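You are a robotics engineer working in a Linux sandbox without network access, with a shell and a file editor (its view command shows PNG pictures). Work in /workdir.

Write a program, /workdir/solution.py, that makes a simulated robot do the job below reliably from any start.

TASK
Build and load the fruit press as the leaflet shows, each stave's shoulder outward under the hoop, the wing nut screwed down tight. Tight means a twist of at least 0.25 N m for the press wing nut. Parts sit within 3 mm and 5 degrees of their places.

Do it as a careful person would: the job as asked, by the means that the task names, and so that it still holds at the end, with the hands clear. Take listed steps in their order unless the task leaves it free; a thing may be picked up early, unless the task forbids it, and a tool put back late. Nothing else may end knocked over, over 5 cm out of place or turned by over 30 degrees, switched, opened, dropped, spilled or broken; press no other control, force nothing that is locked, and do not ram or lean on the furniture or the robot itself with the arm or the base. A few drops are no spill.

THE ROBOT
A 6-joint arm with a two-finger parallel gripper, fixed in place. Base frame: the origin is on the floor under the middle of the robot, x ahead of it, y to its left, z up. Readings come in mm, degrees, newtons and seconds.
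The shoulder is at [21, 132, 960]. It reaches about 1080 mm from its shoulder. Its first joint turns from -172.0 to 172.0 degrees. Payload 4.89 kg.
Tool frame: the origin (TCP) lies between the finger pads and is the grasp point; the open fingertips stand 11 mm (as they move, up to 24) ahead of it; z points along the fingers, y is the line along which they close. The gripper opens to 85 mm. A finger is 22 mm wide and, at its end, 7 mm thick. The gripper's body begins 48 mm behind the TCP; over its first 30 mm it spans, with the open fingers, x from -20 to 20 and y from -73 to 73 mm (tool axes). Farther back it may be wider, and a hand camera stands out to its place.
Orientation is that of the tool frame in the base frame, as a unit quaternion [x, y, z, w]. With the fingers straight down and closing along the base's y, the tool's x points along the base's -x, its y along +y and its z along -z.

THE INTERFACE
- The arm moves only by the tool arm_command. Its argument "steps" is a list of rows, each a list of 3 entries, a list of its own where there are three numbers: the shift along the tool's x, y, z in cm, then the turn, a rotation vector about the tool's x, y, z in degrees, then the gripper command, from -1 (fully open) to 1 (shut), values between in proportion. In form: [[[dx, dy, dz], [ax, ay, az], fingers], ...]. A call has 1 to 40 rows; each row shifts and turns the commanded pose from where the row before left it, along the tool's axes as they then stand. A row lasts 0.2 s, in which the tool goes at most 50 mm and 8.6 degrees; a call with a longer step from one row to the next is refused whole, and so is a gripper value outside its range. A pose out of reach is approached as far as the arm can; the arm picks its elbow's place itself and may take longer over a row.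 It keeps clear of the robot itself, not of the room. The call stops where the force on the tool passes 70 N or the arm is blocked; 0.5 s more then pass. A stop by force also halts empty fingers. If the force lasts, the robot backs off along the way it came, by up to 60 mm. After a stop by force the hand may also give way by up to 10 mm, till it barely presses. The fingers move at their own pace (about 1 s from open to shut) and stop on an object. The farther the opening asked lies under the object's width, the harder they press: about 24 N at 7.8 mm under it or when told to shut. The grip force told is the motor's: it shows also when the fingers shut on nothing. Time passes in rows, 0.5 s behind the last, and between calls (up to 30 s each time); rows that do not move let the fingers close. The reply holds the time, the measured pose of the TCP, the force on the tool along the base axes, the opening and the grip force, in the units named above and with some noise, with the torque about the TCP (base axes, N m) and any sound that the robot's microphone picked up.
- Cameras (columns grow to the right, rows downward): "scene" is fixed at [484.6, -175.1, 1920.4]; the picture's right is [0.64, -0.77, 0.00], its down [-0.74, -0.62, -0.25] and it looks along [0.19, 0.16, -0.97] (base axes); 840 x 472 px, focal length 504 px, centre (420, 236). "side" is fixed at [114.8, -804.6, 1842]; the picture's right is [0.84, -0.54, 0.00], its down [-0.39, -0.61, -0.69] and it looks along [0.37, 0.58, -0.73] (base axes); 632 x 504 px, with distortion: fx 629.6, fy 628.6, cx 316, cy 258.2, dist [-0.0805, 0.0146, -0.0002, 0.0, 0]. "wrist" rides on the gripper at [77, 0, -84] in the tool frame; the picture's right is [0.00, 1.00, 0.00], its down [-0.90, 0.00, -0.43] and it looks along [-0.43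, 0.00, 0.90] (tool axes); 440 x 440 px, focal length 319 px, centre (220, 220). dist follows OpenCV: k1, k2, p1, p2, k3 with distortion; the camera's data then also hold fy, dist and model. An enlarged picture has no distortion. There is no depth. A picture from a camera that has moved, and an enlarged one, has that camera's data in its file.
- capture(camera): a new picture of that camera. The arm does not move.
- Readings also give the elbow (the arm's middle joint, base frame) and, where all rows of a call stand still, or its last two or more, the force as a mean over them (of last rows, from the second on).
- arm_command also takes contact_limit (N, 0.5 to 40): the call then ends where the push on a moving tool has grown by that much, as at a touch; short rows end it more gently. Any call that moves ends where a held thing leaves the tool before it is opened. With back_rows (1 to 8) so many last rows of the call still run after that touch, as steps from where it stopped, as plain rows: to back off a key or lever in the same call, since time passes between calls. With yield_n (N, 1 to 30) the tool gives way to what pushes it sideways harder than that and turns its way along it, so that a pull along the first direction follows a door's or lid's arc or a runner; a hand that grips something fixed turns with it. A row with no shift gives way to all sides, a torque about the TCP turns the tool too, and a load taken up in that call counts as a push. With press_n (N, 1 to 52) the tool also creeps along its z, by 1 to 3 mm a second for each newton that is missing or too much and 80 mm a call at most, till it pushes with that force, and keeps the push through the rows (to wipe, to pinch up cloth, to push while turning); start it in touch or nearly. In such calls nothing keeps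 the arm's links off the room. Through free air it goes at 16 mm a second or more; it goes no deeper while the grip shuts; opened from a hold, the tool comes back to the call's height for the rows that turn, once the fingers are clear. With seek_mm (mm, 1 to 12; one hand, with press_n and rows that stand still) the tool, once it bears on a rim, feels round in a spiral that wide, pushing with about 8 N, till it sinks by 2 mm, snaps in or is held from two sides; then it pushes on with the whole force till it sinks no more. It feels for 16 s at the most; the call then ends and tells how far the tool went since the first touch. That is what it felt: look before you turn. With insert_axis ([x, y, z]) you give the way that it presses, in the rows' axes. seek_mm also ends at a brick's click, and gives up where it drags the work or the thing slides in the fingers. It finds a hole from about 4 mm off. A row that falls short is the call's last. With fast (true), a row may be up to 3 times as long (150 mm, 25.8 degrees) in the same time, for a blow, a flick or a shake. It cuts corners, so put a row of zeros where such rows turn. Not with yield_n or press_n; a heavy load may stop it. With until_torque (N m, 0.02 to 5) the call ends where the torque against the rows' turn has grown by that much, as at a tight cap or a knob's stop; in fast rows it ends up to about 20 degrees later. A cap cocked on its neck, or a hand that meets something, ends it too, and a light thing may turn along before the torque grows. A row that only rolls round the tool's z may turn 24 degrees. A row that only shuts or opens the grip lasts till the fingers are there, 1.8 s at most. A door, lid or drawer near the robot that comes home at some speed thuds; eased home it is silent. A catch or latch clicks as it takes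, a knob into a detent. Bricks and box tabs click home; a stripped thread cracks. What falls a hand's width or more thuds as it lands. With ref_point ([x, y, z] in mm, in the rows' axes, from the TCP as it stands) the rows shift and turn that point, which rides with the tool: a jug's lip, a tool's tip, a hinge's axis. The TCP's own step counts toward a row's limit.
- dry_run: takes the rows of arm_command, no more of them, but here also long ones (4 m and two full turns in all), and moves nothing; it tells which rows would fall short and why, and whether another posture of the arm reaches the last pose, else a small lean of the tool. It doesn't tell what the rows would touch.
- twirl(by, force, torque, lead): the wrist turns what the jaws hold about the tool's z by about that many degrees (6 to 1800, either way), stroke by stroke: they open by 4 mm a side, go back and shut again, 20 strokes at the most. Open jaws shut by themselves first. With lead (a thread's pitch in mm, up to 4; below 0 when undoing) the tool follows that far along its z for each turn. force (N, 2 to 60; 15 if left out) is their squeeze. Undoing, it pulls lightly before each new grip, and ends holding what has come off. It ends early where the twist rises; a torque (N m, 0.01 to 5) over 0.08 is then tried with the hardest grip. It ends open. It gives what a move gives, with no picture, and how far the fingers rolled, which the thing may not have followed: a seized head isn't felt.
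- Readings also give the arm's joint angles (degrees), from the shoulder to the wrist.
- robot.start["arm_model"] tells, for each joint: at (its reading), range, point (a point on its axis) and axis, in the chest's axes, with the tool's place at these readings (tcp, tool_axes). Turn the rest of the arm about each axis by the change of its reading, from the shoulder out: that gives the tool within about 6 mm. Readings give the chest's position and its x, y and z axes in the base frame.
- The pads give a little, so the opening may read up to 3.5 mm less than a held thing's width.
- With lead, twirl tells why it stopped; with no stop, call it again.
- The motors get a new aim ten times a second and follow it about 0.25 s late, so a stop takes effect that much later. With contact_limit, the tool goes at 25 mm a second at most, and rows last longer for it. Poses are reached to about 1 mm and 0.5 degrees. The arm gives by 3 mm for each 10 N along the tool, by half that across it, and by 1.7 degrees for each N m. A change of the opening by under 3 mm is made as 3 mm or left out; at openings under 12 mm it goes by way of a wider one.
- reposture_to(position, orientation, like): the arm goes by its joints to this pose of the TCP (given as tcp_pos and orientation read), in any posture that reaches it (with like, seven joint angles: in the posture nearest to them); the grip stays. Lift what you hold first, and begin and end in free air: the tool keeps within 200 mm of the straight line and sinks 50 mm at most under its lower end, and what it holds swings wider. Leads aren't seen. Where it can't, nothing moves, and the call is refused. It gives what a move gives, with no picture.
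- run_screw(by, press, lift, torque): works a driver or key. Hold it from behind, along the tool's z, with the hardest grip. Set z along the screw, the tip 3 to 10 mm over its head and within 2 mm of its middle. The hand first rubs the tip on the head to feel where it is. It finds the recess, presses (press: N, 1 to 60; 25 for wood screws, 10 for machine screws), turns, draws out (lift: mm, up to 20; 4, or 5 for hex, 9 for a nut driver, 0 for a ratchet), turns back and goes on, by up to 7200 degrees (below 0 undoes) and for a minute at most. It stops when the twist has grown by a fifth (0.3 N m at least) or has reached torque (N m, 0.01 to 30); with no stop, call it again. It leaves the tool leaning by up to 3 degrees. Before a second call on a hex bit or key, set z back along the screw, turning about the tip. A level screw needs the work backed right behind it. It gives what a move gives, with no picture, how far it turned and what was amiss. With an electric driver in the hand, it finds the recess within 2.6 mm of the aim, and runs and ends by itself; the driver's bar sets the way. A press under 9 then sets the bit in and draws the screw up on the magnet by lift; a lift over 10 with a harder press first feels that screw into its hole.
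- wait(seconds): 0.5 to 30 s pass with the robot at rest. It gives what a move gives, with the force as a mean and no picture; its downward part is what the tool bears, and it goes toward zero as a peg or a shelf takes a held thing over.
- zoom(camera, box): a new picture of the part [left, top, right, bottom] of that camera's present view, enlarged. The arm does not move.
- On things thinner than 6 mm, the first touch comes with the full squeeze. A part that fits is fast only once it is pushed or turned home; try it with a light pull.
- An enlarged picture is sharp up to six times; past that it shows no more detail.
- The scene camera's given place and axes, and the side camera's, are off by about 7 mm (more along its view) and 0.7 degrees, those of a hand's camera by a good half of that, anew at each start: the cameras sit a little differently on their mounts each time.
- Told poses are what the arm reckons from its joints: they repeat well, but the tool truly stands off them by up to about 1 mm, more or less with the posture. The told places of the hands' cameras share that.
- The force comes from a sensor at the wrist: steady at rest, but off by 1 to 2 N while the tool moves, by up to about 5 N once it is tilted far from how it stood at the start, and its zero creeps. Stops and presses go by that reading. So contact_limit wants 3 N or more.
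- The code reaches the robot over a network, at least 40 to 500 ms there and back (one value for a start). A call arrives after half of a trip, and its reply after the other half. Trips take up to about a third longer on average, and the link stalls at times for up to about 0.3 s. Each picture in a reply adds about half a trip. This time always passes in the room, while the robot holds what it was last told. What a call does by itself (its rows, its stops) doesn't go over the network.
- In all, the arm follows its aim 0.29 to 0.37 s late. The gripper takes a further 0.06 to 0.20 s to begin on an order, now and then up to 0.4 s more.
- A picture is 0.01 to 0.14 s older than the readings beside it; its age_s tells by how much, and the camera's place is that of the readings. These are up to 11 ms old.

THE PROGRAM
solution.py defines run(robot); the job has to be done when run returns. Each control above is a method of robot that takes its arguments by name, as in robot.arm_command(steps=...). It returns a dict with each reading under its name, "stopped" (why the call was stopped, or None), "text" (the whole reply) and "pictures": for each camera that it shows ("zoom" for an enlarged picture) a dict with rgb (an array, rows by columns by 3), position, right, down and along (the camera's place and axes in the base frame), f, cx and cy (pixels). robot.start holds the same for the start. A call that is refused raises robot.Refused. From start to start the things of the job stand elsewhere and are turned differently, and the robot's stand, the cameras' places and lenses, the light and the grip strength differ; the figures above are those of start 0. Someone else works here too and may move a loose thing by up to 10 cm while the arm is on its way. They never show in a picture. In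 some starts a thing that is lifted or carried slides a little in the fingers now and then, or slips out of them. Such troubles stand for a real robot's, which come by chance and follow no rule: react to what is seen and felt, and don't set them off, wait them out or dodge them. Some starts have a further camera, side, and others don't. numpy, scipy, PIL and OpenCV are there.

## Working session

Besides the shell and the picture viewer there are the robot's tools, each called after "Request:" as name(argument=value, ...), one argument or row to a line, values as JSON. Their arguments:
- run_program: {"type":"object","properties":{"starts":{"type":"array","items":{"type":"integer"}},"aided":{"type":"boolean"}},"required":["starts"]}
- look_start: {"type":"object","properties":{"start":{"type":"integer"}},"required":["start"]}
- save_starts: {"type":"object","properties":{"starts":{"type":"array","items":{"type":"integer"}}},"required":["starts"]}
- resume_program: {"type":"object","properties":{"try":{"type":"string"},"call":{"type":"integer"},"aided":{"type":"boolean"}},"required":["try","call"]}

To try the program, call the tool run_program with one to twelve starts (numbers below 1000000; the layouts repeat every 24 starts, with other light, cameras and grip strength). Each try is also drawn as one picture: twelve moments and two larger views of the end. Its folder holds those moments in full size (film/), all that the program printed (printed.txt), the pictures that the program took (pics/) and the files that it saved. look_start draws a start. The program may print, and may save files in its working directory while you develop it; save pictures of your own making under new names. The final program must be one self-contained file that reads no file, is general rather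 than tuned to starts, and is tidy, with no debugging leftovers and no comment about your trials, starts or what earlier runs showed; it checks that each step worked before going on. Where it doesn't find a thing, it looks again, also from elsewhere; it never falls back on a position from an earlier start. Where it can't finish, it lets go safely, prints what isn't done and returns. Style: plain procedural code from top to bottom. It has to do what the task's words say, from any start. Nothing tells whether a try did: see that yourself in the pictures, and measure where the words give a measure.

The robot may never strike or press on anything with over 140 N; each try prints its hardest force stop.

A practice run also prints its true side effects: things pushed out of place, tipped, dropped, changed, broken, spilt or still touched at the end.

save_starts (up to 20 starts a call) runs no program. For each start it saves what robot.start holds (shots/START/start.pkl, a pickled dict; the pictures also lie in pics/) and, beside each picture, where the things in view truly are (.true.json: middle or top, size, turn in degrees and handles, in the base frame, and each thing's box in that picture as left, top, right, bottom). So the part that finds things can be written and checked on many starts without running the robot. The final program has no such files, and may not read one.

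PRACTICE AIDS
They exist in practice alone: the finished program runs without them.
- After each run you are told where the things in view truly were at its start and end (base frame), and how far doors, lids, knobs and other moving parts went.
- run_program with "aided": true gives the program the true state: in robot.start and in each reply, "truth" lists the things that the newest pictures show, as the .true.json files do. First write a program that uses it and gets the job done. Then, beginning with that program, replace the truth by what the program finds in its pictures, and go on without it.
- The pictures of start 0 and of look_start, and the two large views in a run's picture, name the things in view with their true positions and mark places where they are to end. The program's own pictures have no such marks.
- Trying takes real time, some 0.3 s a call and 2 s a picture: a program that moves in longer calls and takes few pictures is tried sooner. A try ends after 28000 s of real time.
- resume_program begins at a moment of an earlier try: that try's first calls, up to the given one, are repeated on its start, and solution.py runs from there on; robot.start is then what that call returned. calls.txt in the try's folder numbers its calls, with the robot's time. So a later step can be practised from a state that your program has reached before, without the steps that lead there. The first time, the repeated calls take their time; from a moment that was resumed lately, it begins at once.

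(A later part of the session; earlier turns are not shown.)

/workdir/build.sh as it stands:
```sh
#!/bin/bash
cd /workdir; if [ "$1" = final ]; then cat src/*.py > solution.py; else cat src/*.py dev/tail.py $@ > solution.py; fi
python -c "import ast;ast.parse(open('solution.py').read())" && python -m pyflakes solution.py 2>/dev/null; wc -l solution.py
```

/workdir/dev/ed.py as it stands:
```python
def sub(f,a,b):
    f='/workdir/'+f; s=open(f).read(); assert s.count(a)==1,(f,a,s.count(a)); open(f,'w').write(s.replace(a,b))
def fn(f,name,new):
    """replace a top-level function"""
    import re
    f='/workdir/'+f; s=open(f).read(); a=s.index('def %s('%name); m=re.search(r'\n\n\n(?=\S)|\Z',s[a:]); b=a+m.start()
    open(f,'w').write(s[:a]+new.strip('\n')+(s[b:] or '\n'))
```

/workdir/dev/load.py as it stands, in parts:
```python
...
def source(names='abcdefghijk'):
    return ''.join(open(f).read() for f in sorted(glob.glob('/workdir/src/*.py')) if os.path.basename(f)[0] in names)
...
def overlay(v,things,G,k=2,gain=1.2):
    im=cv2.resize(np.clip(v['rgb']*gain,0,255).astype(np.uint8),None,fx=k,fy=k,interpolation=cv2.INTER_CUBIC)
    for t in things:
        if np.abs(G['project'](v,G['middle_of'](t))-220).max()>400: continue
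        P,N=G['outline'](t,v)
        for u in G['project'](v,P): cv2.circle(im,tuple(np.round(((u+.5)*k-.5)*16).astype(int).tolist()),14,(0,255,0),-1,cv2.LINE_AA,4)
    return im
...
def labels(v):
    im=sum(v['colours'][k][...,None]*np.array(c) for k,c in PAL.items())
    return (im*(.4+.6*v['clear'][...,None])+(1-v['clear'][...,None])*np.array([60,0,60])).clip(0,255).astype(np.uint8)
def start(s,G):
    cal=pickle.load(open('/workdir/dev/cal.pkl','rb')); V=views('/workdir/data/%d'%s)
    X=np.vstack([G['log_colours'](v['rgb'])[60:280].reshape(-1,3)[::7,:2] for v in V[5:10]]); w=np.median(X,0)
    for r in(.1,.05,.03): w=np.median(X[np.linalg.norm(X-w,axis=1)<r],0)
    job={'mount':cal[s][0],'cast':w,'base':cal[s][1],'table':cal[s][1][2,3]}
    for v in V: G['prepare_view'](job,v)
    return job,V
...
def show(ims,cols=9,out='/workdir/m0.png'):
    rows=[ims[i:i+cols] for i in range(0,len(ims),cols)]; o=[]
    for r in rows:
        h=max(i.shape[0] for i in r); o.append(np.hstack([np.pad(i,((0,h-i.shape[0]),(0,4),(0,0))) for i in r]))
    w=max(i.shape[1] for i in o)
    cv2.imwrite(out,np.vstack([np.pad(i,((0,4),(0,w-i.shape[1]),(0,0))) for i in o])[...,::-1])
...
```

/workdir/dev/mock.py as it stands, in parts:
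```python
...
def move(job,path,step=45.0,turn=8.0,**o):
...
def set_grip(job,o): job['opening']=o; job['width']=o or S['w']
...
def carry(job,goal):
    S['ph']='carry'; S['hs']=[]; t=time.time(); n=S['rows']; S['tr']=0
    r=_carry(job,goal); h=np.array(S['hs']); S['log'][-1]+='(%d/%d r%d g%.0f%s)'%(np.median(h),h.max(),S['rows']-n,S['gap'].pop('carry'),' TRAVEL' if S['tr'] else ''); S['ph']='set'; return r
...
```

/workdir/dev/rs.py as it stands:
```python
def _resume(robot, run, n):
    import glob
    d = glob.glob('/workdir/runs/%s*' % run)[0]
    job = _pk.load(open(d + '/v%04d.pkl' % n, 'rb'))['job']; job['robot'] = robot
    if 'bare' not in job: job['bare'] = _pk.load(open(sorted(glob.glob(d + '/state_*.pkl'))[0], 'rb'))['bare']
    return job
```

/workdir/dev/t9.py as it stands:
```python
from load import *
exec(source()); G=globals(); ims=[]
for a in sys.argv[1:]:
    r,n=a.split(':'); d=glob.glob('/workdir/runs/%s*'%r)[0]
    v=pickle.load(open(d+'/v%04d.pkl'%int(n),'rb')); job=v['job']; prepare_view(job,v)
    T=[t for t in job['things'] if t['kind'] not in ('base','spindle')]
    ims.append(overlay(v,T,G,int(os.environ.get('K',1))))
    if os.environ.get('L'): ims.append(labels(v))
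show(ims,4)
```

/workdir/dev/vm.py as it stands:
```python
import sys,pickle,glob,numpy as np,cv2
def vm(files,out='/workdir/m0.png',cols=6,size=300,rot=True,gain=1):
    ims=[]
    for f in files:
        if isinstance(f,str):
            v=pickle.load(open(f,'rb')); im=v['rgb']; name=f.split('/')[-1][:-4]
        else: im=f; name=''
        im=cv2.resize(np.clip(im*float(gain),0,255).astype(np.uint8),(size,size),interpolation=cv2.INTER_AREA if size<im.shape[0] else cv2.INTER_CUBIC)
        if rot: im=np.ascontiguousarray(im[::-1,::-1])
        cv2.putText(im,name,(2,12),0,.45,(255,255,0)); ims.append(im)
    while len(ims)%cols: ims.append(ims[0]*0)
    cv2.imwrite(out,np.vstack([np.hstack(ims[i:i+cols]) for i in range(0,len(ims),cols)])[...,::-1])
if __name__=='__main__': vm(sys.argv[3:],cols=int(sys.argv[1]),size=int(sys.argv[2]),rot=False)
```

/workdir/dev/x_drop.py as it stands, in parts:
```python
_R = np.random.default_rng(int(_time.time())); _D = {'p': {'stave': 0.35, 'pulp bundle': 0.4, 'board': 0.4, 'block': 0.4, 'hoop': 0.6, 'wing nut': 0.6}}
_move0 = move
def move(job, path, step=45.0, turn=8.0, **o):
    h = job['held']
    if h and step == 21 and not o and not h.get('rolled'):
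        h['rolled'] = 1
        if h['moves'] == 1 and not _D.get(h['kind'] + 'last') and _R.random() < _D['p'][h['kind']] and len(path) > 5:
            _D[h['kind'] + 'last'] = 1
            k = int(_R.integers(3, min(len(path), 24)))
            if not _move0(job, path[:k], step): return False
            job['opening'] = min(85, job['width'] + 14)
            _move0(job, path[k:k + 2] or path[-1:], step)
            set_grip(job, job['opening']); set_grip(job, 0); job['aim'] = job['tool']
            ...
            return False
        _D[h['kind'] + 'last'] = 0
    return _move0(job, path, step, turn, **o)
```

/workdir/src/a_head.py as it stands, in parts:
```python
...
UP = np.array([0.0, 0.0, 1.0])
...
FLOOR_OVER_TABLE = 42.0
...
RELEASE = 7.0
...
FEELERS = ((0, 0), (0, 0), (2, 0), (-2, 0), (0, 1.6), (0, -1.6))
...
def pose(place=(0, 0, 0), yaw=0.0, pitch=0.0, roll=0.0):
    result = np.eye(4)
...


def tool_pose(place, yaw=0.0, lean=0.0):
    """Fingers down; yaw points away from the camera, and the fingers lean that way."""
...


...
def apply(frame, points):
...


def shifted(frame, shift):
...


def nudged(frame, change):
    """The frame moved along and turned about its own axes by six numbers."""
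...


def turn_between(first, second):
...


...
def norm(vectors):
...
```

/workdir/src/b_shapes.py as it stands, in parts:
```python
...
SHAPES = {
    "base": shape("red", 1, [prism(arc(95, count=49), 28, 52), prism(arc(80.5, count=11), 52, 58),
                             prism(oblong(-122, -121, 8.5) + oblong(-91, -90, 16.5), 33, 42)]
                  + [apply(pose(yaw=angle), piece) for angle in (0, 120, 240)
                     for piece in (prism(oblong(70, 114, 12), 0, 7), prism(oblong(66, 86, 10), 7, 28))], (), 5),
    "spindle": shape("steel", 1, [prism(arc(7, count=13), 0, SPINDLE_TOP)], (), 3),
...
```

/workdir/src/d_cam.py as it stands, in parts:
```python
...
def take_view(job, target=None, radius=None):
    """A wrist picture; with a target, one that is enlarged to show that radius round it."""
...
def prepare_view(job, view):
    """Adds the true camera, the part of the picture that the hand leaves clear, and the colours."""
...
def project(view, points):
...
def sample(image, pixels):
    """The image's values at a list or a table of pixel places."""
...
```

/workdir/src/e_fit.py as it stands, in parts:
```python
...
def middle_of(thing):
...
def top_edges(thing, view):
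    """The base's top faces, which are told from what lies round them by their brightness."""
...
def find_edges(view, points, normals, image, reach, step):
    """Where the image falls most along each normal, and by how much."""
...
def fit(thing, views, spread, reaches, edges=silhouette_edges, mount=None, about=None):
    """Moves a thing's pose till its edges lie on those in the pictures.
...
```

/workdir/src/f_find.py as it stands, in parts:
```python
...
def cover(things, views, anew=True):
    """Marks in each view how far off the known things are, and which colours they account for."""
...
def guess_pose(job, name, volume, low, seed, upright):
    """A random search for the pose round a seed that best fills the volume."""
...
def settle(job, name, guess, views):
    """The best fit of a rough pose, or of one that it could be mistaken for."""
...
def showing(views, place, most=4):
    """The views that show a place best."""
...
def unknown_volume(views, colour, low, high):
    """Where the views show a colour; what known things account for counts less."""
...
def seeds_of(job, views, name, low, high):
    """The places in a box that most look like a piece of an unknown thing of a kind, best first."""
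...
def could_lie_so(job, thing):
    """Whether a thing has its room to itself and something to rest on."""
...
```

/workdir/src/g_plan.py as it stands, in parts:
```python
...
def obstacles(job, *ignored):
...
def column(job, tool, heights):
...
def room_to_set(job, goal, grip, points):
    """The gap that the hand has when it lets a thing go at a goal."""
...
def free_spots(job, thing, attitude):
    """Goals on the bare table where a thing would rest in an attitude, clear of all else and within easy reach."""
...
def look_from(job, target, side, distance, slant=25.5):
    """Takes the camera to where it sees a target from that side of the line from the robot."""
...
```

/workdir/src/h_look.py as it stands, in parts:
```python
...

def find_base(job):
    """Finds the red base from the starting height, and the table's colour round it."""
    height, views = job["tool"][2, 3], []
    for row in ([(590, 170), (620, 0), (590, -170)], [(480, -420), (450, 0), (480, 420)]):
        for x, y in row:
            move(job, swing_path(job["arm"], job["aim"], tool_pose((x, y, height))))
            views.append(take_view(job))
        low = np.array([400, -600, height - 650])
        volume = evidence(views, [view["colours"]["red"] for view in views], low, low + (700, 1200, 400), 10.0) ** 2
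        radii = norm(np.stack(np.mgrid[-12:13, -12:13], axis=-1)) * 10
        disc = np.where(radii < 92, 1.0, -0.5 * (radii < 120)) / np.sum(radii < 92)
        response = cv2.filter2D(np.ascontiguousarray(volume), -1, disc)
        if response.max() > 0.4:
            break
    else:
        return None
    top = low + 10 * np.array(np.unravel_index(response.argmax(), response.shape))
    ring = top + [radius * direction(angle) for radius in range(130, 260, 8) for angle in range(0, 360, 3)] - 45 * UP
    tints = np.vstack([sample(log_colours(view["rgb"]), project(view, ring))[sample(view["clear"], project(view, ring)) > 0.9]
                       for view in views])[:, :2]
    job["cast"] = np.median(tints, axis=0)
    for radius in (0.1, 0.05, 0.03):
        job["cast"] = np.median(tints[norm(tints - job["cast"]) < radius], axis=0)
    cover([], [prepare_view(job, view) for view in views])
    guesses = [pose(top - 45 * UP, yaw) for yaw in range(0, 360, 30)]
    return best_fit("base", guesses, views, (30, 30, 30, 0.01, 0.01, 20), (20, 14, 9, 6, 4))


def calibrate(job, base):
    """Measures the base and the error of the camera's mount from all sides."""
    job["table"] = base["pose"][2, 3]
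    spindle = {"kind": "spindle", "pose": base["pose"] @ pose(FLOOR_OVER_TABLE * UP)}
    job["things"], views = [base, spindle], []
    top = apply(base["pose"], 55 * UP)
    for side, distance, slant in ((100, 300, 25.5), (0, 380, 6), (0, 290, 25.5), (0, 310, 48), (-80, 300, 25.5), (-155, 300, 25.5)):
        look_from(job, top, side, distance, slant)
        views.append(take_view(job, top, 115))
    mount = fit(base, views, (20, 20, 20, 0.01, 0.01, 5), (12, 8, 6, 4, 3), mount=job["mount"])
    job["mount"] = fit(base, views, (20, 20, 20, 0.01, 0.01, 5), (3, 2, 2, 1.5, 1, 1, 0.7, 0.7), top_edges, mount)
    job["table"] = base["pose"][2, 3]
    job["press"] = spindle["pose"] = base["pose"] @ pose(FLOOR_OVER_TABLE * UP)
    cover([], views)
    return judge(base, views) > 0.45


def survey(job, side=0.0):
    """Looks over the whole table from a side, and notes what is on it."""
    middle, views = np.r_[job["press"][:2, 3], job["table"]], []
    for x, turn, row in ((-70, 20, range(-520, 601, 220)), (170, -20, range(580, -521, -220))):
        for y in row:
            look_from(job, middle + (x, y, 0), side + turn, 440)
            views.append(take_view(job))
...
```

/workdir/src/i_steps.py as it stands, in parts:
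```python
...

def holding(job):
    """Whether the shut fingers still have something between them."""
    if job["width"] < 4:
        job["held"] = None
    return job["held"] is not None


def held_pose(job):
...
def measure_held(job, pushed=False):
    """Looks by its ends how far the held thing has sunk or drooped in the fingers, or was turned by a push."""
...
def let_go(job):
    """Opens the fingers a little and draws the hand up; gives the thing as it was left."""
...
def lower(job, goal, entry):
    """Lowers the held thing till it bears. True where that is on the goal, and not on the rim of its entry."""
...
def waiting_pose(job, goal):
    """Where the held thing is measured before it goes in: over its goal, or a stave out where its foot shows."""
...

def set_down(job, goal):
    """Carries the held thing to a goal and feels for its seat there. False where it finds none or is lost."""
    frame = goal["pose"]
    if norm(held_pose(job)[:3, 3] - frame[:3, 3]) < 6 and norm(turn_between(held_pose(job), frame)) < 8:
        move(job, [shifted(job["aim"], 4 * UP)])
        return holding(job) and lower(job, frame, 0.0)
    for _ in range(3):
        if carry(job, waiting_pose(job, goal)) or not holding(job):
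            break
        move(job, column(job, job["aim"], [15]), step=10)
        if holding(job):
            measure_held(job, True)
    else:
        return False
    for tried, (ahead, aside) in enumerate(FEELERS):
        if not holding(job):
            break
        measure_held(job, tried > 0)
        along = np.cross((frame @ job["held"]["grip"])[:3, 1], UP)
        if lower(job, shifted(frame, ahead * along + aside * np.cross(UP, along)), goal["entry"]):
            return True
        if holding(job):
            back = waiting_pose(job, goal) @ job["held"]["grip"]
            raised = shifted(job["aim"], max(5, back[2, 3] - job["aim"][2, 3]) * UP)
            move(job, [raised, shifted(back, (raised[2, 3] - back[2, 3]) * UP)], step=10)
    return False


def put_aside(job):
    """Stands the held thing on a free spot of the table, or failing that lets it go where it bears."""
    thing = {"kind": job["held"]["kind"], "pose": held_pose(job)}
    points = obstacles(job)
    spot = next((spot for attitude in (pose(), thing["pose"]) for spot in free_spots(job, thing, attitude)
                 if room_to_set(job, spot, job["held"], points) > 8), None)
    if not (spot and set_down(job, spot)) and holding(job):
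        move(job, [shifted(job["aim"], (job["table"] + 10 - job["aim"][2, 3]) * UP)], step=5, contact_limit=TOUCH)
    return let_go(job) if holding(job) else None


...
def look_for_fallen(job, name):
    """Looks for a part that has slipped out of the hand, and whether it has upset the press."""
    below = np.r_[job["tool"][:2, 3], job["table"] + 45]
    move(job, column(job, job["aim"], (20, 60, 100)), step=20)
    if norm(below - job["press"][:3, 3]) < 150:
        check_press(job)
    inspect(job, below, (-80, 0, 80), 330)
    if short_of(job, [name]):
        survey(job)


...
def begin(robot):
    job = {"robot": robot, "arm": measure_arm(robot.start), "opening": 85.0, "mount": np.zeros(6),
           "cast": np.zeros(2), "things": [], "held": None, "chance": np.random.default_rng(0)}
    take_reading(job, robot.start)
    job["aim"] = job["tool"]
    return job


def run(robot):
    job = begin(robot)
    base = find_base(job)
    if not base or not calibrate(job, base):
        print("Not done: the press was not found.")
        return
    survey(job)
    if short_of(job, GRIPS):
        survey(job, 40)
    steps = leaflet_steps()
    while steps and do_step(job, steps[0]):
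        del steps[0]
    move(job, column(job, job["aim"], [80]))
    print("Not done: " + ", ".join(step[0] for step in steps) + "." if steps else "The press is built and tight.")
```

```bash
cd /workdir; python - <<'E'
import sys; sys.path.insert(0,'dev')
from ed import *
fn('src/h_look.py','calibrate','''def calibrate(job, base):
    """Measures the base and the error of the camera's mount from all sides. False where its edges don't fit."""
    job["table"] = base["pose"][2, 3]
    spindle = {"kind": "spindle", "pose": base["pose"] @ pose(FLOOR_OVER_TABLE * UP)}
    job["things"], views, fits = [base, spindle], [], []
    top, spread = apply(base["pose"], 55 * UP), (20, 20, 20, 0.01, 0.01, 5)
    for side, distance, slant in ((100, 300, 25.5), (0, 380, 6), (0, 290, 25.5), (0, 310, 48),
                                  (-80, 300, 25.5), (-155, 300, 25.5)):
        look_from(job, top, side, distance, slant)
        views.append(take_view(job, top, 115))
    rough = fit(base, views, spread, (12, 8, 6, 4, 3), mount=job["mount"])
    for yaw in (0, 120, 240):
        turned = dict(base, pose=base["pose"] @ pose(yaw=yaw))
        for view in views:
            view["camera"] = nudged(view["told"], rough)
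        mount = fit(turned, views, spread, (3, 2, 2, 1.5, 1, 1, 0.7, 0.7), top_edges, rough)
        match = np.mean([find_edges(view, *top_edges(turned, view), 2, 2)[1] > 0.15 for view in views])
        fits.append((match, turned["pose"], mount))
    match, base["pose"], job["mount"] = max(fits, key=lambda one: one[0])
    job["table"] = base["pose"][2, 3]
    job["press"] = spindle["pose"] = base["pose"] @ pose(FLOOR_OVER_TABLE * UP)
    return match > 0.7
''')
fn('src/i_steps.py','holding','''def holding(job):
    """Whether the fingers still hold the thing as they took it."""
    if job["held"] and abs(job["width"] - job["held"]["width"]) > max(4.0, job["held"]["width"] / 4):
        job["held"] = None
    return job["held"] is not None
''')
fn('src/i_steps.py','set_down','''def set_down(job, goal):
    """Carries the held thing to a goal and feels for its seat there. False where it finds none or is lost."""
    frame = goal["pose"]
    if norm(held_pose(job)[:3, 3] - frame[:3, 3]) < 6 and norm(turn_between(held_pose(job), frame)) < 8:
        move(job, [shifted(job["aim"], 4 * UP)])
        return holding(job) and lower(job, frame, 0.0)
    for _ in range(3):
        if carry(job, waiting_pose(job, goal)):
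            break
        if not (holding(job) and lift(job, column(job, job["aim"], [15]))):
            return False
        measure_held(job, True)
    else:
        return False
    for tried, (ahead, aside) in enumerate(FEELERS):
        if not holding(job):
            break
        measure_held(job, tried > 0)
        along = np.cross((frame @ job["held"]["grip"])[:3, 1], UP)
        if lower(job, shifted(frame, ahead * along + aside * np.cross(UP, along)), goal["entry"]):
            return True
        if holding(job):
            back = waiting_pose(job, goal) @ job["held"]["grip"]
            raised = shifted(job["aim"], max(5, back[2, 3] - job["aim"][2, 3]) * UP)
            move(job, [raised, shifted(back, (raised[2, 3] - back[2, 3]) * UP)], step=10)
    return False
'''.replace('''        if not (holding(job) and lift(job, column(job, job["aim"], [15]))):
            return False
''','''        if holding(job):
            move(job, column(job, job["aim"], [15]), step=10)
        if not holding(job):
            return False
'''))
fn('src/i_steps.py','put_aside','''def lower_blind(job):
    """Lowers the hand straight down till what it holds bears on something."""
    move(job, [shifted(job["aim"], (job["table"] + 10 - job["aim"][2, 3]) * UP)], step=5, contact_limit=4)


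def put_aside(job):
    """Stands the held thing on a free spot of the table, or failing that lets it go where it bears."""
    thing = {"kind": job["held"]["kind"], "pose": held_pose(job)}
    points = obstacles(job)
    spot = next((spot for attitude in (pose(), thing["pose"]) for spot in free_spots(job, thing, attitude)
                 if room_to_set(job, spot, job["held"], points) > 8), None)
    if not (spot and set_down(job, spot)) and holding(job):
        lower_blind(job)
    return let_go(job) if holding(job) else None
''')
sub('src/i_steps.py','''    below = np.r_[job["tool"][:2, 3], job["table"] + 45]
''','''    below = np.r_[job["tool"][:2, 3], job["table"] + 45]
    if job["width"] > 3:
        lower_blind(job)
        set_grip(job, min(85, job["width"] + RELEASE))
''')
sub('src/i_steps.py','''    base = find_base(job)
    if not base or not calibrate(job, base):
        print("Not done: the press was not found.")
        return
''','''    if not any((base := find_base(job, robot.start["tcp_pos"][2], turn)) and calibrate(job, base) for turn in (0, 25)):
        print("Not done: the press was not found.")
        return
''')
sub('src/h_look.py','''def find_base(job):
    """Finds the red base from the starting height, and the table's colour round it."""
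    height, views = job["tool"][2, 3], []
''','''def find_base(job, height, yaw):
    """Finds the red base with the hand at a height and a yaw, and the table's colour round the base."""
    move(job, column(job, job["aim"], [height - job["aim"][2, 3]]))
    job["mount"], views = np.zeros(6), []
''')
sub('src/h_look.py','tool_pose((x, y, height))','tool_pose((x, y, height), yaw)')
sub('src/i_steps.py','''"opening": 85.0, "mount": np.zeros(6),
           "cast": np.zeros(2), "things"''','''"opening": 85.0, "cast": np.zeros(2),
           "things"''')
E
grep -n "job\[\"held\"\]" src/i_steps.py | head -60
```

```text
7:    if job["held"] and abs(job["width"] - job["held"]["width"]) > max(4.0, job["held"]["width"] / 4):
8:        job["held"] = None
9:    return job["held"] is not None
13:    return job["tool"] @ inverse(job["held"]["grip"])
18:    start = {"kind": job["held"]["kind"], "pose": held_pose(job)}
42:    job["held"]["grip"] = inverse(best["pose"]) @ job["tool"]
66:            job["held"] = dict(plan, grip=nudged(plan["grip"], miss), moves=thing.get("moves", 0) + 1)
76:    thing = {"kind": job["held"]["kind"], "pose": held_pose(job), "moves": job["held"]["moves"], "score": 0.5}
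78:    job["held"] = None
86:    tool = goal @ job["held"]["grip"]
87:    foot = inverse(job["held"]["grip"])[:3, 3]
98:    tool = frame @ job["held"]["grip"]
123:        along = np.cross((frame @ job["held"]["grip"])[:3, 1], UP)
127:            back = waiting_pose(job, goal) @ job["held"]["grip"]
140:    thing = {"kind": job["held"]["kind"], "pose": held_pose(job)}
143:                 if room_to_set(job, spot, job["held"], points) > 8), None)
254:                and set_down(job, job["held"]["goal"])):
262:    set_grip(job, job["held"]["width"] + 10)
290:    job["held"], job["aim"] = None, job["tool"]
422:        if job["held"]:
```

```bash
cd /workdir; ./build.sh dev/x_drop.py
```

```text
1762 solution.py
```

Request:
run_program(
  starts=[30,31],
  aided=true,
)

```text
start 30: the program ran to its end; ended at 474 s after 212 calls; force stops 0; side effects: none; picture: runs/022_start30/film.png
truly, at the start (base frame, mm): oak stave middle [775.0, 474.0, 792.0], turned 14.0 degrees; oak stave middle [651.0, -35.0, 792.0], turned 30.0 degrees; oak stave middle [670.0, 17.0, 792.0], turned -72.0 degrees; oak stave middle [824.0, 409.0, 792.0], turned -136.0 degrees; oak stave middle [920.0, 16.0, 792.0], turned -100.0 degrees; oak stave middle [994.0, 195.0, 792.0], turned 61.0 degrees; oak stave middle [979.0, 303.0, 792.0], turned -175.0 degrees; oak stave middle [963.0, 22.0, 792.0], turned -5.0 degrees; oak stave middle [855.0, 457.0, 792.0], turned -100.0 degrees; oak stave middle [642.0, 64.0, 792.0], turned -71.0 degrees; pulp bundle middle [743.0, 117.0, 771.0], turned -82.0 degrees; half-moon board middle [730.0, 285.0, 747.0], turned -90.0 degrees; pulp bundle middle [724.0, 209.0, 771.0], turned -91.0 degrees; half-moon board middle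 [721.0, 353.0, 747.0], turned -84.0 degrees; press block middle [676.0, -360.0, 751.0], turned 132.0 degrees; press block middle [644.0, -112.0, 751.0], turned 86.0 degrees
truly, at the end (base frame, mm): oak stave middle [775.0, 474.0, 792.0], turned 14.0 degrees; oak stave middle [651.0, -35.0, 792.0], turned 30.0 degrees; oak stave middle [670.0, 17.0, 792.0], turned -72.0 degrees; oak stave middle [824.0, 409.0, 792.0], turned -136.0 degrees; oak stave middle [920.0, 16.0, 792.0], turned -100.0 degrees; oak stave middle [994.0, 195.0, 792.0], turned 61.0 degrees; oak stave middle [979.0, 303.0, 792.0], turned -175.0 degrees; oak stave middle [963.0, 22.0, 792.0], turned -5.0 degrees; oak stave middle [855.0, 457.0, 792.0], turned -100.0 degrees; oak stave middle [642.0, 64.0, 792.0], turned -71.0 degrees; pulp bundle middle [810.0, -79.0, 813.0], turned -90.0 degrees; half-moon board middle [730.0, 285.0, 747.0], turned -90.0 degrees; pulp bundle middle [732.0, 104.0, 760.0], turned 155.0 degrees; half-moon board middle [721.0, 353.0, 747.0], turned -84.0 degrees; press block middle [676.0, -360.0, 751.0], turned 132.0 degrees; press block middle [644.0, -112.0, 751.0], turned 86.0 degrees
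Not done: the pulp bundles, the boards, the staves, the hoop, the lower blocks, the upper blocks, the wing nut.

start 31: the program ran to its end; ended at 600 s after 247 calls; force stops 0; side effects: none; picture: runs/022_start31/film.png
truly, at the start (base frame, mm): oak stave middle [915.0, 236.0, 792.0], turned 91.0 degrees; oak stave middle [810.0, 60.0, 792.0], turned -82.0 degrees; oak stave middle [535.0, 244.0, 792.0], turned -13.0 degrees; oak stave middle [857.0, 37.0, 792.0], turned -170.0 degrees; oak stave middle [812.0, -97.0, 792.0], turned -64.0 degrees; oak stave middle [638.0, 119.0, 792.0], turned 31.0 degrees; oak stave middle [978.0, 269.0, 792.0], turned -32.0 degrees; oak stave middle [877.0, 122.0, 792.0], turned 51.0 degrees; oak stave middle [930.0, 385.0, 792.0], turned -152.0 degrees; oak stave middle [849.0, -20.0, 792.0], turned 32.0 degrees; pulp bundle middle [561.0, -57.0, 771.0], turned 162.0 degrees; half-moon board middle [606.0, 354.0, 747.0], turned 92.0 degrees; pulp bundle middle [619.0, 277.0, 771.0], turned 74.0 degrees; half-moon board middle [729.0, 475.0, 747.0], turned 17.0 degrees; press block middle [880.0, -423.0, 751.0], turned -40.0 degrees; press block middle [660.0, -523.0, 751.0], turned 98.0 degrees
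truly, at the end (base frame, mm): oak stave middle [915.0, 236.0, 792.0], turned 91.0 degrees; oak stave middle [810.0, 60.0, 792.0], turned -82.0 degrees; oak stave middle [535.0, 244.0, 792.0], turned -13.0 degrees; oak stave middle [857.0, 37.0, 792.0], turned -170.0 degrees; oak stave middle [812.0, -97.0, 792.0], turned -64.0 degrees; oak stave middle [638.0, 119.0, 792.0], turned 31.0 degrees; oak stave middle [978.0, 269.0, 792.0], turned -32.0 degrees; oak stave middle [877.0, 122.0, 792.0], turned 51.0 degrees; oak stave middle [930.0, 385.0, 792.0], turned -152.0 degrees; oak stave middle [849.0, -20.0, 792.0], turned 32.0 degrees; pulp bundle middle [710.0, -80.0, 813.0], turned -90.0 degrees; half-moon board middle [606.0, 354.0, 747.0], turned 92.0 degrees; pulp bundle middle [695.0, 254.0, 762.0], turned -4.0 degrees; half-moon board middle [729.0, 475.0, 747.0], turned 17.0 degrees; press block middle [880.0, -423.0, 751.0], turned -40.0 degrees; press block middle [660.0, -523.0, 751.0], turned 98.0 degrees
Not done: the pulp bundles, the boards, the staves, the hoop, the lower blocks, the upper blocks, the wing nut.
```

```bash
cd /workdir; ./lf 022_start30 022_start31
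```

```text
== 022_start30
#43 survey 22s  le61 ra72 pu76 bo78 bo80 pu84 st72 st66 st82 st80 st78 st76 st82 st69 st84 st70 bl88 bl83 bl70 bl68 wi72 ho51
#76 !! INJECT pulp bundle [779. 45. 895.] foot 87 r 99 w 0.0
#76 carry False 2.8s [779. 45. 895.]
#115 survey 18s short ['pulp bundle'] le61 ra72 bo81 bo80 st74 st66 st80 st77 st84 st80 st85 st66 st83 st72 bl91 bl66 bl69 bl70 wi76 ho51
#115 look_for_fallen None
#139 survey 20s short ['pulp bundle'] le61 ra72 bo78 bo75 st74 st69 st78 st70 st70 st91 st68 st66 st81 st73 bl86 bl64 bl83 bl86 wi76 ho53
#163 survey 19s short ['pulp bundle'] le61 ra72 bo73 bo74 st78 st69 st72 st76 st68 st69 st83 st81 st85 st69 bl85 bl68 bl81 bl70 wi75 ho50
#187 survey 19s short ['pulp bundle'] le61 ra72 bo80 bo80 st74 st72 st79 st77 st82 st80 st87 st70 st84 st73 bl90 bl67 bl73 bl67 wi77 ho53
#211 survey 23s short ['pulp bundle'] le61 ra72 bo77 bo74 st72 st69 st78 st77 st75 st82 st66 st70 st80 st79 bl84 bl70 bl84 bl84 wi79 ho54
#211 STEP the pulp bundles False
== 022_start31
#43 survey 23s  le77 ra82 bo95 pu91 pu94 bo90 st91 st88 st81 st95 st87 st88 st89 st81 st88 st91 bl85 bl88 bl79 bl88 wi89 ho50
#54 TAKE False pulp bundle [560.4 -57.5 740.5][161.8 -0. -0.] s0.91
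#67 !! INJECT pulp bundle [741. 181. 854.] foot 46 r 234 w 0.0
#67 carry False 1.6s [741. 181. 854.]
#98 survey 19s short ['pulp bundle'] le77 ra82 bo95 bo91 st89 st90 st85 st93 st87 st89 st87 st78 st87 st88 bl89 bl90 bl80 bl86 wi84 ho57 pu93
#98 look_for_fallen None
#142 survey 18s short ['pulp bundle'] le77 ra82 bo95 bo92 st88 st90 st92 st93 st86 st88 st88 st80 st89 st91 bl94 bl87 bl86 bl84 wi92 ho60
#166 survey 17s  le77 ra82 bo89 bo91 st85 st86 st84 st90 st88 st84 st81 st78 st80 st83 bl83 bl88 bl85 bl85 wi88 ho54 pu75
#174 make_way 1s pulp bundle [694. 222.6 760.3][-2.3 69.5 -89.] s0.80 False
#182 make_way 1s pulp bundle [693.9 222.8 760.5][-3.2 69.5 -89.9] s0.82 False
#190 make_way 1s pulp bundle [694.1 222.7 760.3][-2.5 69.6 -89.2] s0.81 False
#198 make_way 1s pulp bundle [694.1 222.9 760.2][-2.1 69.7 -89.] s0.79 False
#222 survey 22s short ['pulp bundle'] le77 ra82 bo95 bo94 st90 st91 st86 st94 st87 st88 st89 st78 st88 st86 bl85 bl86 bl81 bl88 wi82 ho54
#246 survey 20s short ['pulp bundle'] le77 ra82 bo95 bo92 st88 st89 st90 st94 st87 st86 st85 st80 st88 st93 bl95 bl89 bl89 bl83 wi91 ho59
#246 STEP the pulp bundles False
```

```bash
cd /workdir; ./lg 022_start30 '^#(7[6-9]|8|9)'; ./lg 022_start31 '^#(6[7-9]|7|8|9|10|11)'; ls runs/022_start30/v00[89]*; cd dev; K=1 python t9.py 022_start30:{87,89,91} 022_start31:{70,72,74,168,170,172,174}
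```

```text
#76 !! INJECT pulp bundle [779. 45. 895.] foot 87 r 99 w 0.0
#76 carry False 2.8s [779. 45. 895.]
#85 CHECK True pulp bundle [-0.2 0. 0.5][-0.2 -0. -0.4] s0.84
#85 check_press True
#91 inspect 3s [779. 45.] [87, 89, 91] st81 st90 st77 st84 short ['pulp bundle']
#67 !! INJECT pulp bundle [741. 181. 854.] foot 46 r 234 w 0.0
#67 carry False 1.6s [741. 181. 854.]
#74 inspect 3s [741. 181.] [70, 72, 74] st87 st79 st86 short ['pulp bundle']
#98 survey 19s short ['pulp bundle'] ba65 sp0 le77 ra82 bo95 bo91 st89 st90 st85 st93 st87 st89 st87 st78 st87 st88 bl89 bl90 bl80 bl86 wi84 ho57 pu93
#98 look_for_fallen None
#102 inspect 1s [534. -122.] [100, 102] pu93 wi92 short ['pulp bundle']
#107 TAKE True pulp bundle [532.9 -122.2 740.5][167.1 -0. 0.] s0.93 grip [-0.3 25. 67.3][-90. -15. -180.] w40 o62 c5.6 -> 1 w 39.6
#109 carry True 1.4s [736. -80. 878.]
#110 held pu [0. 0. -0.][0. 0. -0.] w 39.6 err [-0.7 -0.6 0.8] 0 0 
#112 lower True [0.1 0. 0.]
#118 CHECK True pulp bundle [0.5 -0.5 0.3][0. 0.7 -0.3] s0.92
runs/022_start30/v0081.pkl
runs/022_start30/v0083.pkl
runs/022_start30/v0085.pkl
runs/022_start30/v0087.pkl
runs/022_start30/v0089.pkl
runs/022_start30/v0091.pkl
runs/022_start30/v0093.pkl
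runs/022_start30/v0095.pkl
runs/022_start30/v0097.pkl
runs/022_start30/v0099.pkl
```

View /workdir/m0.png

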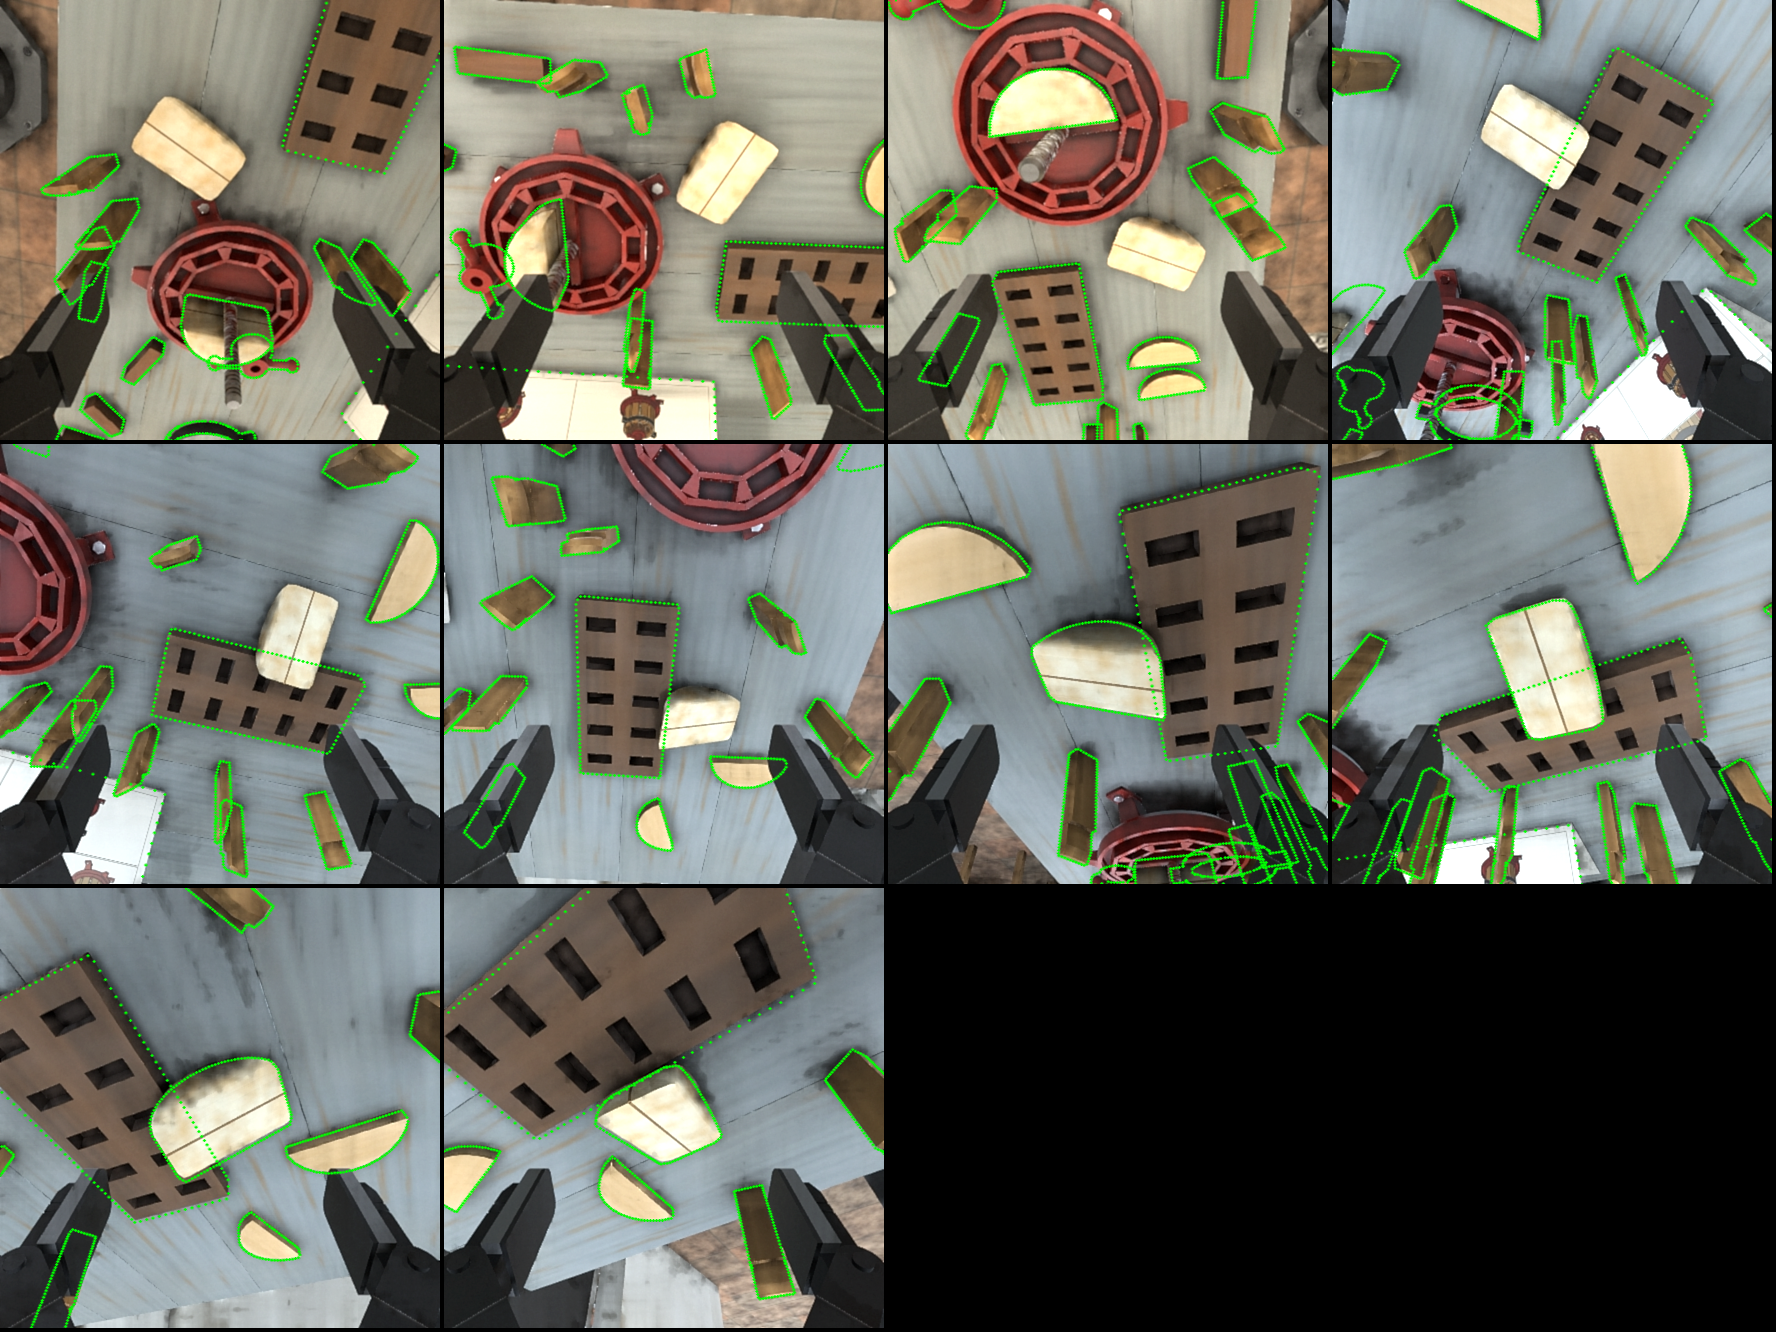

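```bash
cd /workdir; grep -h calibrate runs/021*/log.txt runs/022*/log.txt; cat > dev/t12.py <<'E'
from load import *
exec(source()); G=globals(); exec(open('rs.py').read()); import pickle as _pk
def load(run,ns):
    d=glob.glob('/workdir/runs/%s*'%run)[0]; job=_resume(None,run,ns[-1])
    V=[prepare_view(job,pickle.load(open(d+'/v%04d.pkl'%n,'rb'))) for n in ns]; return job,V
if __name__=='__main__':
    job,V=load(sys.argv[1],[int(x) for x in sys.argv[3:]]); name=sys.argv[2]; ims=[]
    cover(job['things'],V); c=apply(V[0]['camera'],(0,0,300)); low=np.r_[c[:2]-200,job['table']+2]
    for seed in seeds_of(job,V,name,low,low+(400,400,190))[:4]:
        near=showing(V,seed,5); col=SHAPES[name]['colour']
        fresh=[sample(v['colours'][col]*(1-v['known'][col]),project(v,seed[None]))[0] for v in near]; print(seed,np.round(fresh,2))
        if sum(fresh)<.8: continue
        span=2*SHAPES[name]['radius']+10; lo=np.r_[seed[:2]-span,job['table']+2]; vol=unknown_volume(near,col,lo,np.r_[seed[:2]+span,seed[2]+100])
        for k in range(3):
            g=guess_pose(job,name,vol,lo,seed,False); t=settle(job,name,g,near); print('  ',middle_of({'kind':name,'pose':g}),g[2,:3],'->',middle_of(t),t['pose'][2,:3],round(t['score'],2),round(t['fill'],2),could_lie_so(job,t))
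        ims+=[overlay(v,[t],G,1) for v in near[:2]]
    ims+=[labels(v) for v in V[:3]]
    show(ims,4)
E
cd dev; python t12.py 022_start30 'pulp bundle' 87 89 91;  python t12.py 022_start31 'pulp bundle' 70 72 74
```

```text
#18 t31 calibrate True base [810.  -49.5 740.4][ 0.2 -0.   0. ] s0.48 f0.87 v5.3 [ 0.1  1.3  0.3  0.1 -0.2  0.5]
#18 t36 calibrate False base [710. -51. 740.][ 0.5 -0.  -0. ] s0.45 f0.90 v5.3 [-1.6 -3.4 -5.4  0.1  0.7 -0.5]
#19 t32 calibrate True base [809.9 -49.5 740.3][ 0.5 -0.   0. ] s0.56 f0.98 v2.7 [-0.6  0.8  0.3  0.1 -0.1  0.2]
#19 t37 calibrate True base [709.9 -51.  740.5][ 0.1 -0.  -0. ] s0.66 f0.96 v2.9 [-0.4 -3.1 -5.9  0.1  0.5 -0.1]
[686.56 100.58 778.32] [1. 1. 1.]
   [706.61 112.94 785.44] [0.32 0.86 0.4 ] -> [706.66 113.09 781.11] [0.29 0.88 0.38] 0.4 0.82 True
   [709.36 113.17 786.45] [-0.15 -0.96  0.23] -> [716.47 111.   786.89] [-0.2  -0.97  0.11] 0.42 0.81 True
   [715.27 104.82 794.93] [ 0.08 -0.87  0.49] -> [722.06 103.12 791.3 ] [ 0.1  -0.89  0.45] 0.29 0.82 True
[758.56  80.58 778.32] [1. 1. 1.]
   [758.63  99.81 774.74] [-0.41 -0.91  0.01] -> [758.37  93.79 778.38] [-0.49  0.87  0.07] 0.25 0.77 True
   [757.82  98.21 774.46] [ 0.77  0.64 -0.01] -> [751.19  99.61 780.31] [ 0.7  -0.71  0.12] 0.38 0.84 True
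   [758.89  98.14 779.47] [-0.25 -0.97  0.05] -> [749.9  104.79 789.51] [ 0. -1.  0.] 0.15 0.75 True
[698.56 128.58 782.32] [1.   1.   0.99]
   [712.66 113.28 780.79] [-0.4  -0.85  0.35] -> [714.28 109.57 774.89] [-0.5  -0.86  0.09] 0.29 0.81 True
   [712.52 113.54 785.52] [-0.08 -0.92  0.38] -> [716.38 111.15 786.82] [-0.2  -0.97  0.11] 0.42 0.81 True
   [710.01 112.86 784.28] [-0.02 -0.97  0.23] -> [716.56 111.61 786.29] [-0.19 -0.98  0.1 ] 0.41 0.81 True
[778.56 108.58 754.32] [0.99 0.99 0.98]
   [755.66  99.81 774.74] [ 0.76  0.64 -0.12] -> [748.59 101.42 780.36] [ 0.69 -0.73  0.02] 0.43 0.82 True
   [757.74  97.27 778.57] [-0.23 -0.97  0.04] -> [749.52 104.21 789.51] [-0. -1.  0.] 0.15 0.75 True
   [758.09  97.   776.15] [-0.35 -0.94  0.03] -> [749.62  99.1  785.5 ] [-0.39  0.92  0.05] 0.22 0.8 True
[651.08 234.62 762.51] [0.99 0.99 1.  ]
   [668.33 244.88 774.28] [ 0.98 -0.18 -0.06] -> [670.93 249.75 784.53] [0.86 0.44 0.24] 0.28 0.74 True
   [668.5  247.69 782.79] [-0.02 -1.    0.05] -> [672.05 252.49 789.7 ] [-0.  1.  0.] 0.29 0.77 True
   [670.44 253.26 780.83] [ 0.81 -0.58  0.13] -> [676.43 258.74 773.09] [0.74 0.67 0.07] 0.36 0.81 True
[727.08 254.62 798.51] [1. 1. 1.]
   [709.55 263.79 782.4 ] [0.41 0.91 0.02] -> [706.11 263.44 776.22] [0.27 0.96 0.08] 0.42 0.87 True
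   [708.94 262.76 782.31] [ 0.42  0.91 -0.  ] -> [706.68 263.46 776.44] [0.26 0.96 0.1 ] 0.43 0.87 True
   [708.84 264.34 781.71] [0.49 0.87 0.1 ] -> [707.37 266.1  772.78] [0.47 0.87 0.13] 0.3 0.88 True
[727.08 274.62 774.51] [0.99 0.99 1.  ]
   [710.17 266.44 780.99] [0.53 0.84 0.15] -> [707.63 266.38 772.12] [0.5  0.85 0.14] 0.3 0.88 True
   [710.65 262.83 782.4 ] [0.42 0.91 0.  ] -> [706.61 263.48 776.63] [0.27 0.96 0.11] 0.43 0.87 True
   [711.21 266.27 781.28] [0.51 0.85 0.12] -> [707.84 266.   772.55] [0.5  0.85 0.13] 0.3 0.88 True
[651.08 266.62 766.51] [1. 1. 1.]
   [698.94 262.91 766.64] [-0.89 -0.23  0.39] -> [695.12 254.77 763.37] [-0.93 -0.34  0.15] 0.58 0.87 True
   [670.13 253.67 780.76] [ 0.82 -0.56  0.15] -> [676.56 258.62 773.98] [0.74 0.67 0.06] 0.36 0.81 True
   [671.31 253.45 779.34] [ 0.82 -0.54  0.21] -> [675.22 250.71 781.92] [ 0.89 -0.43  0.17] 0.23 0.83 True
```

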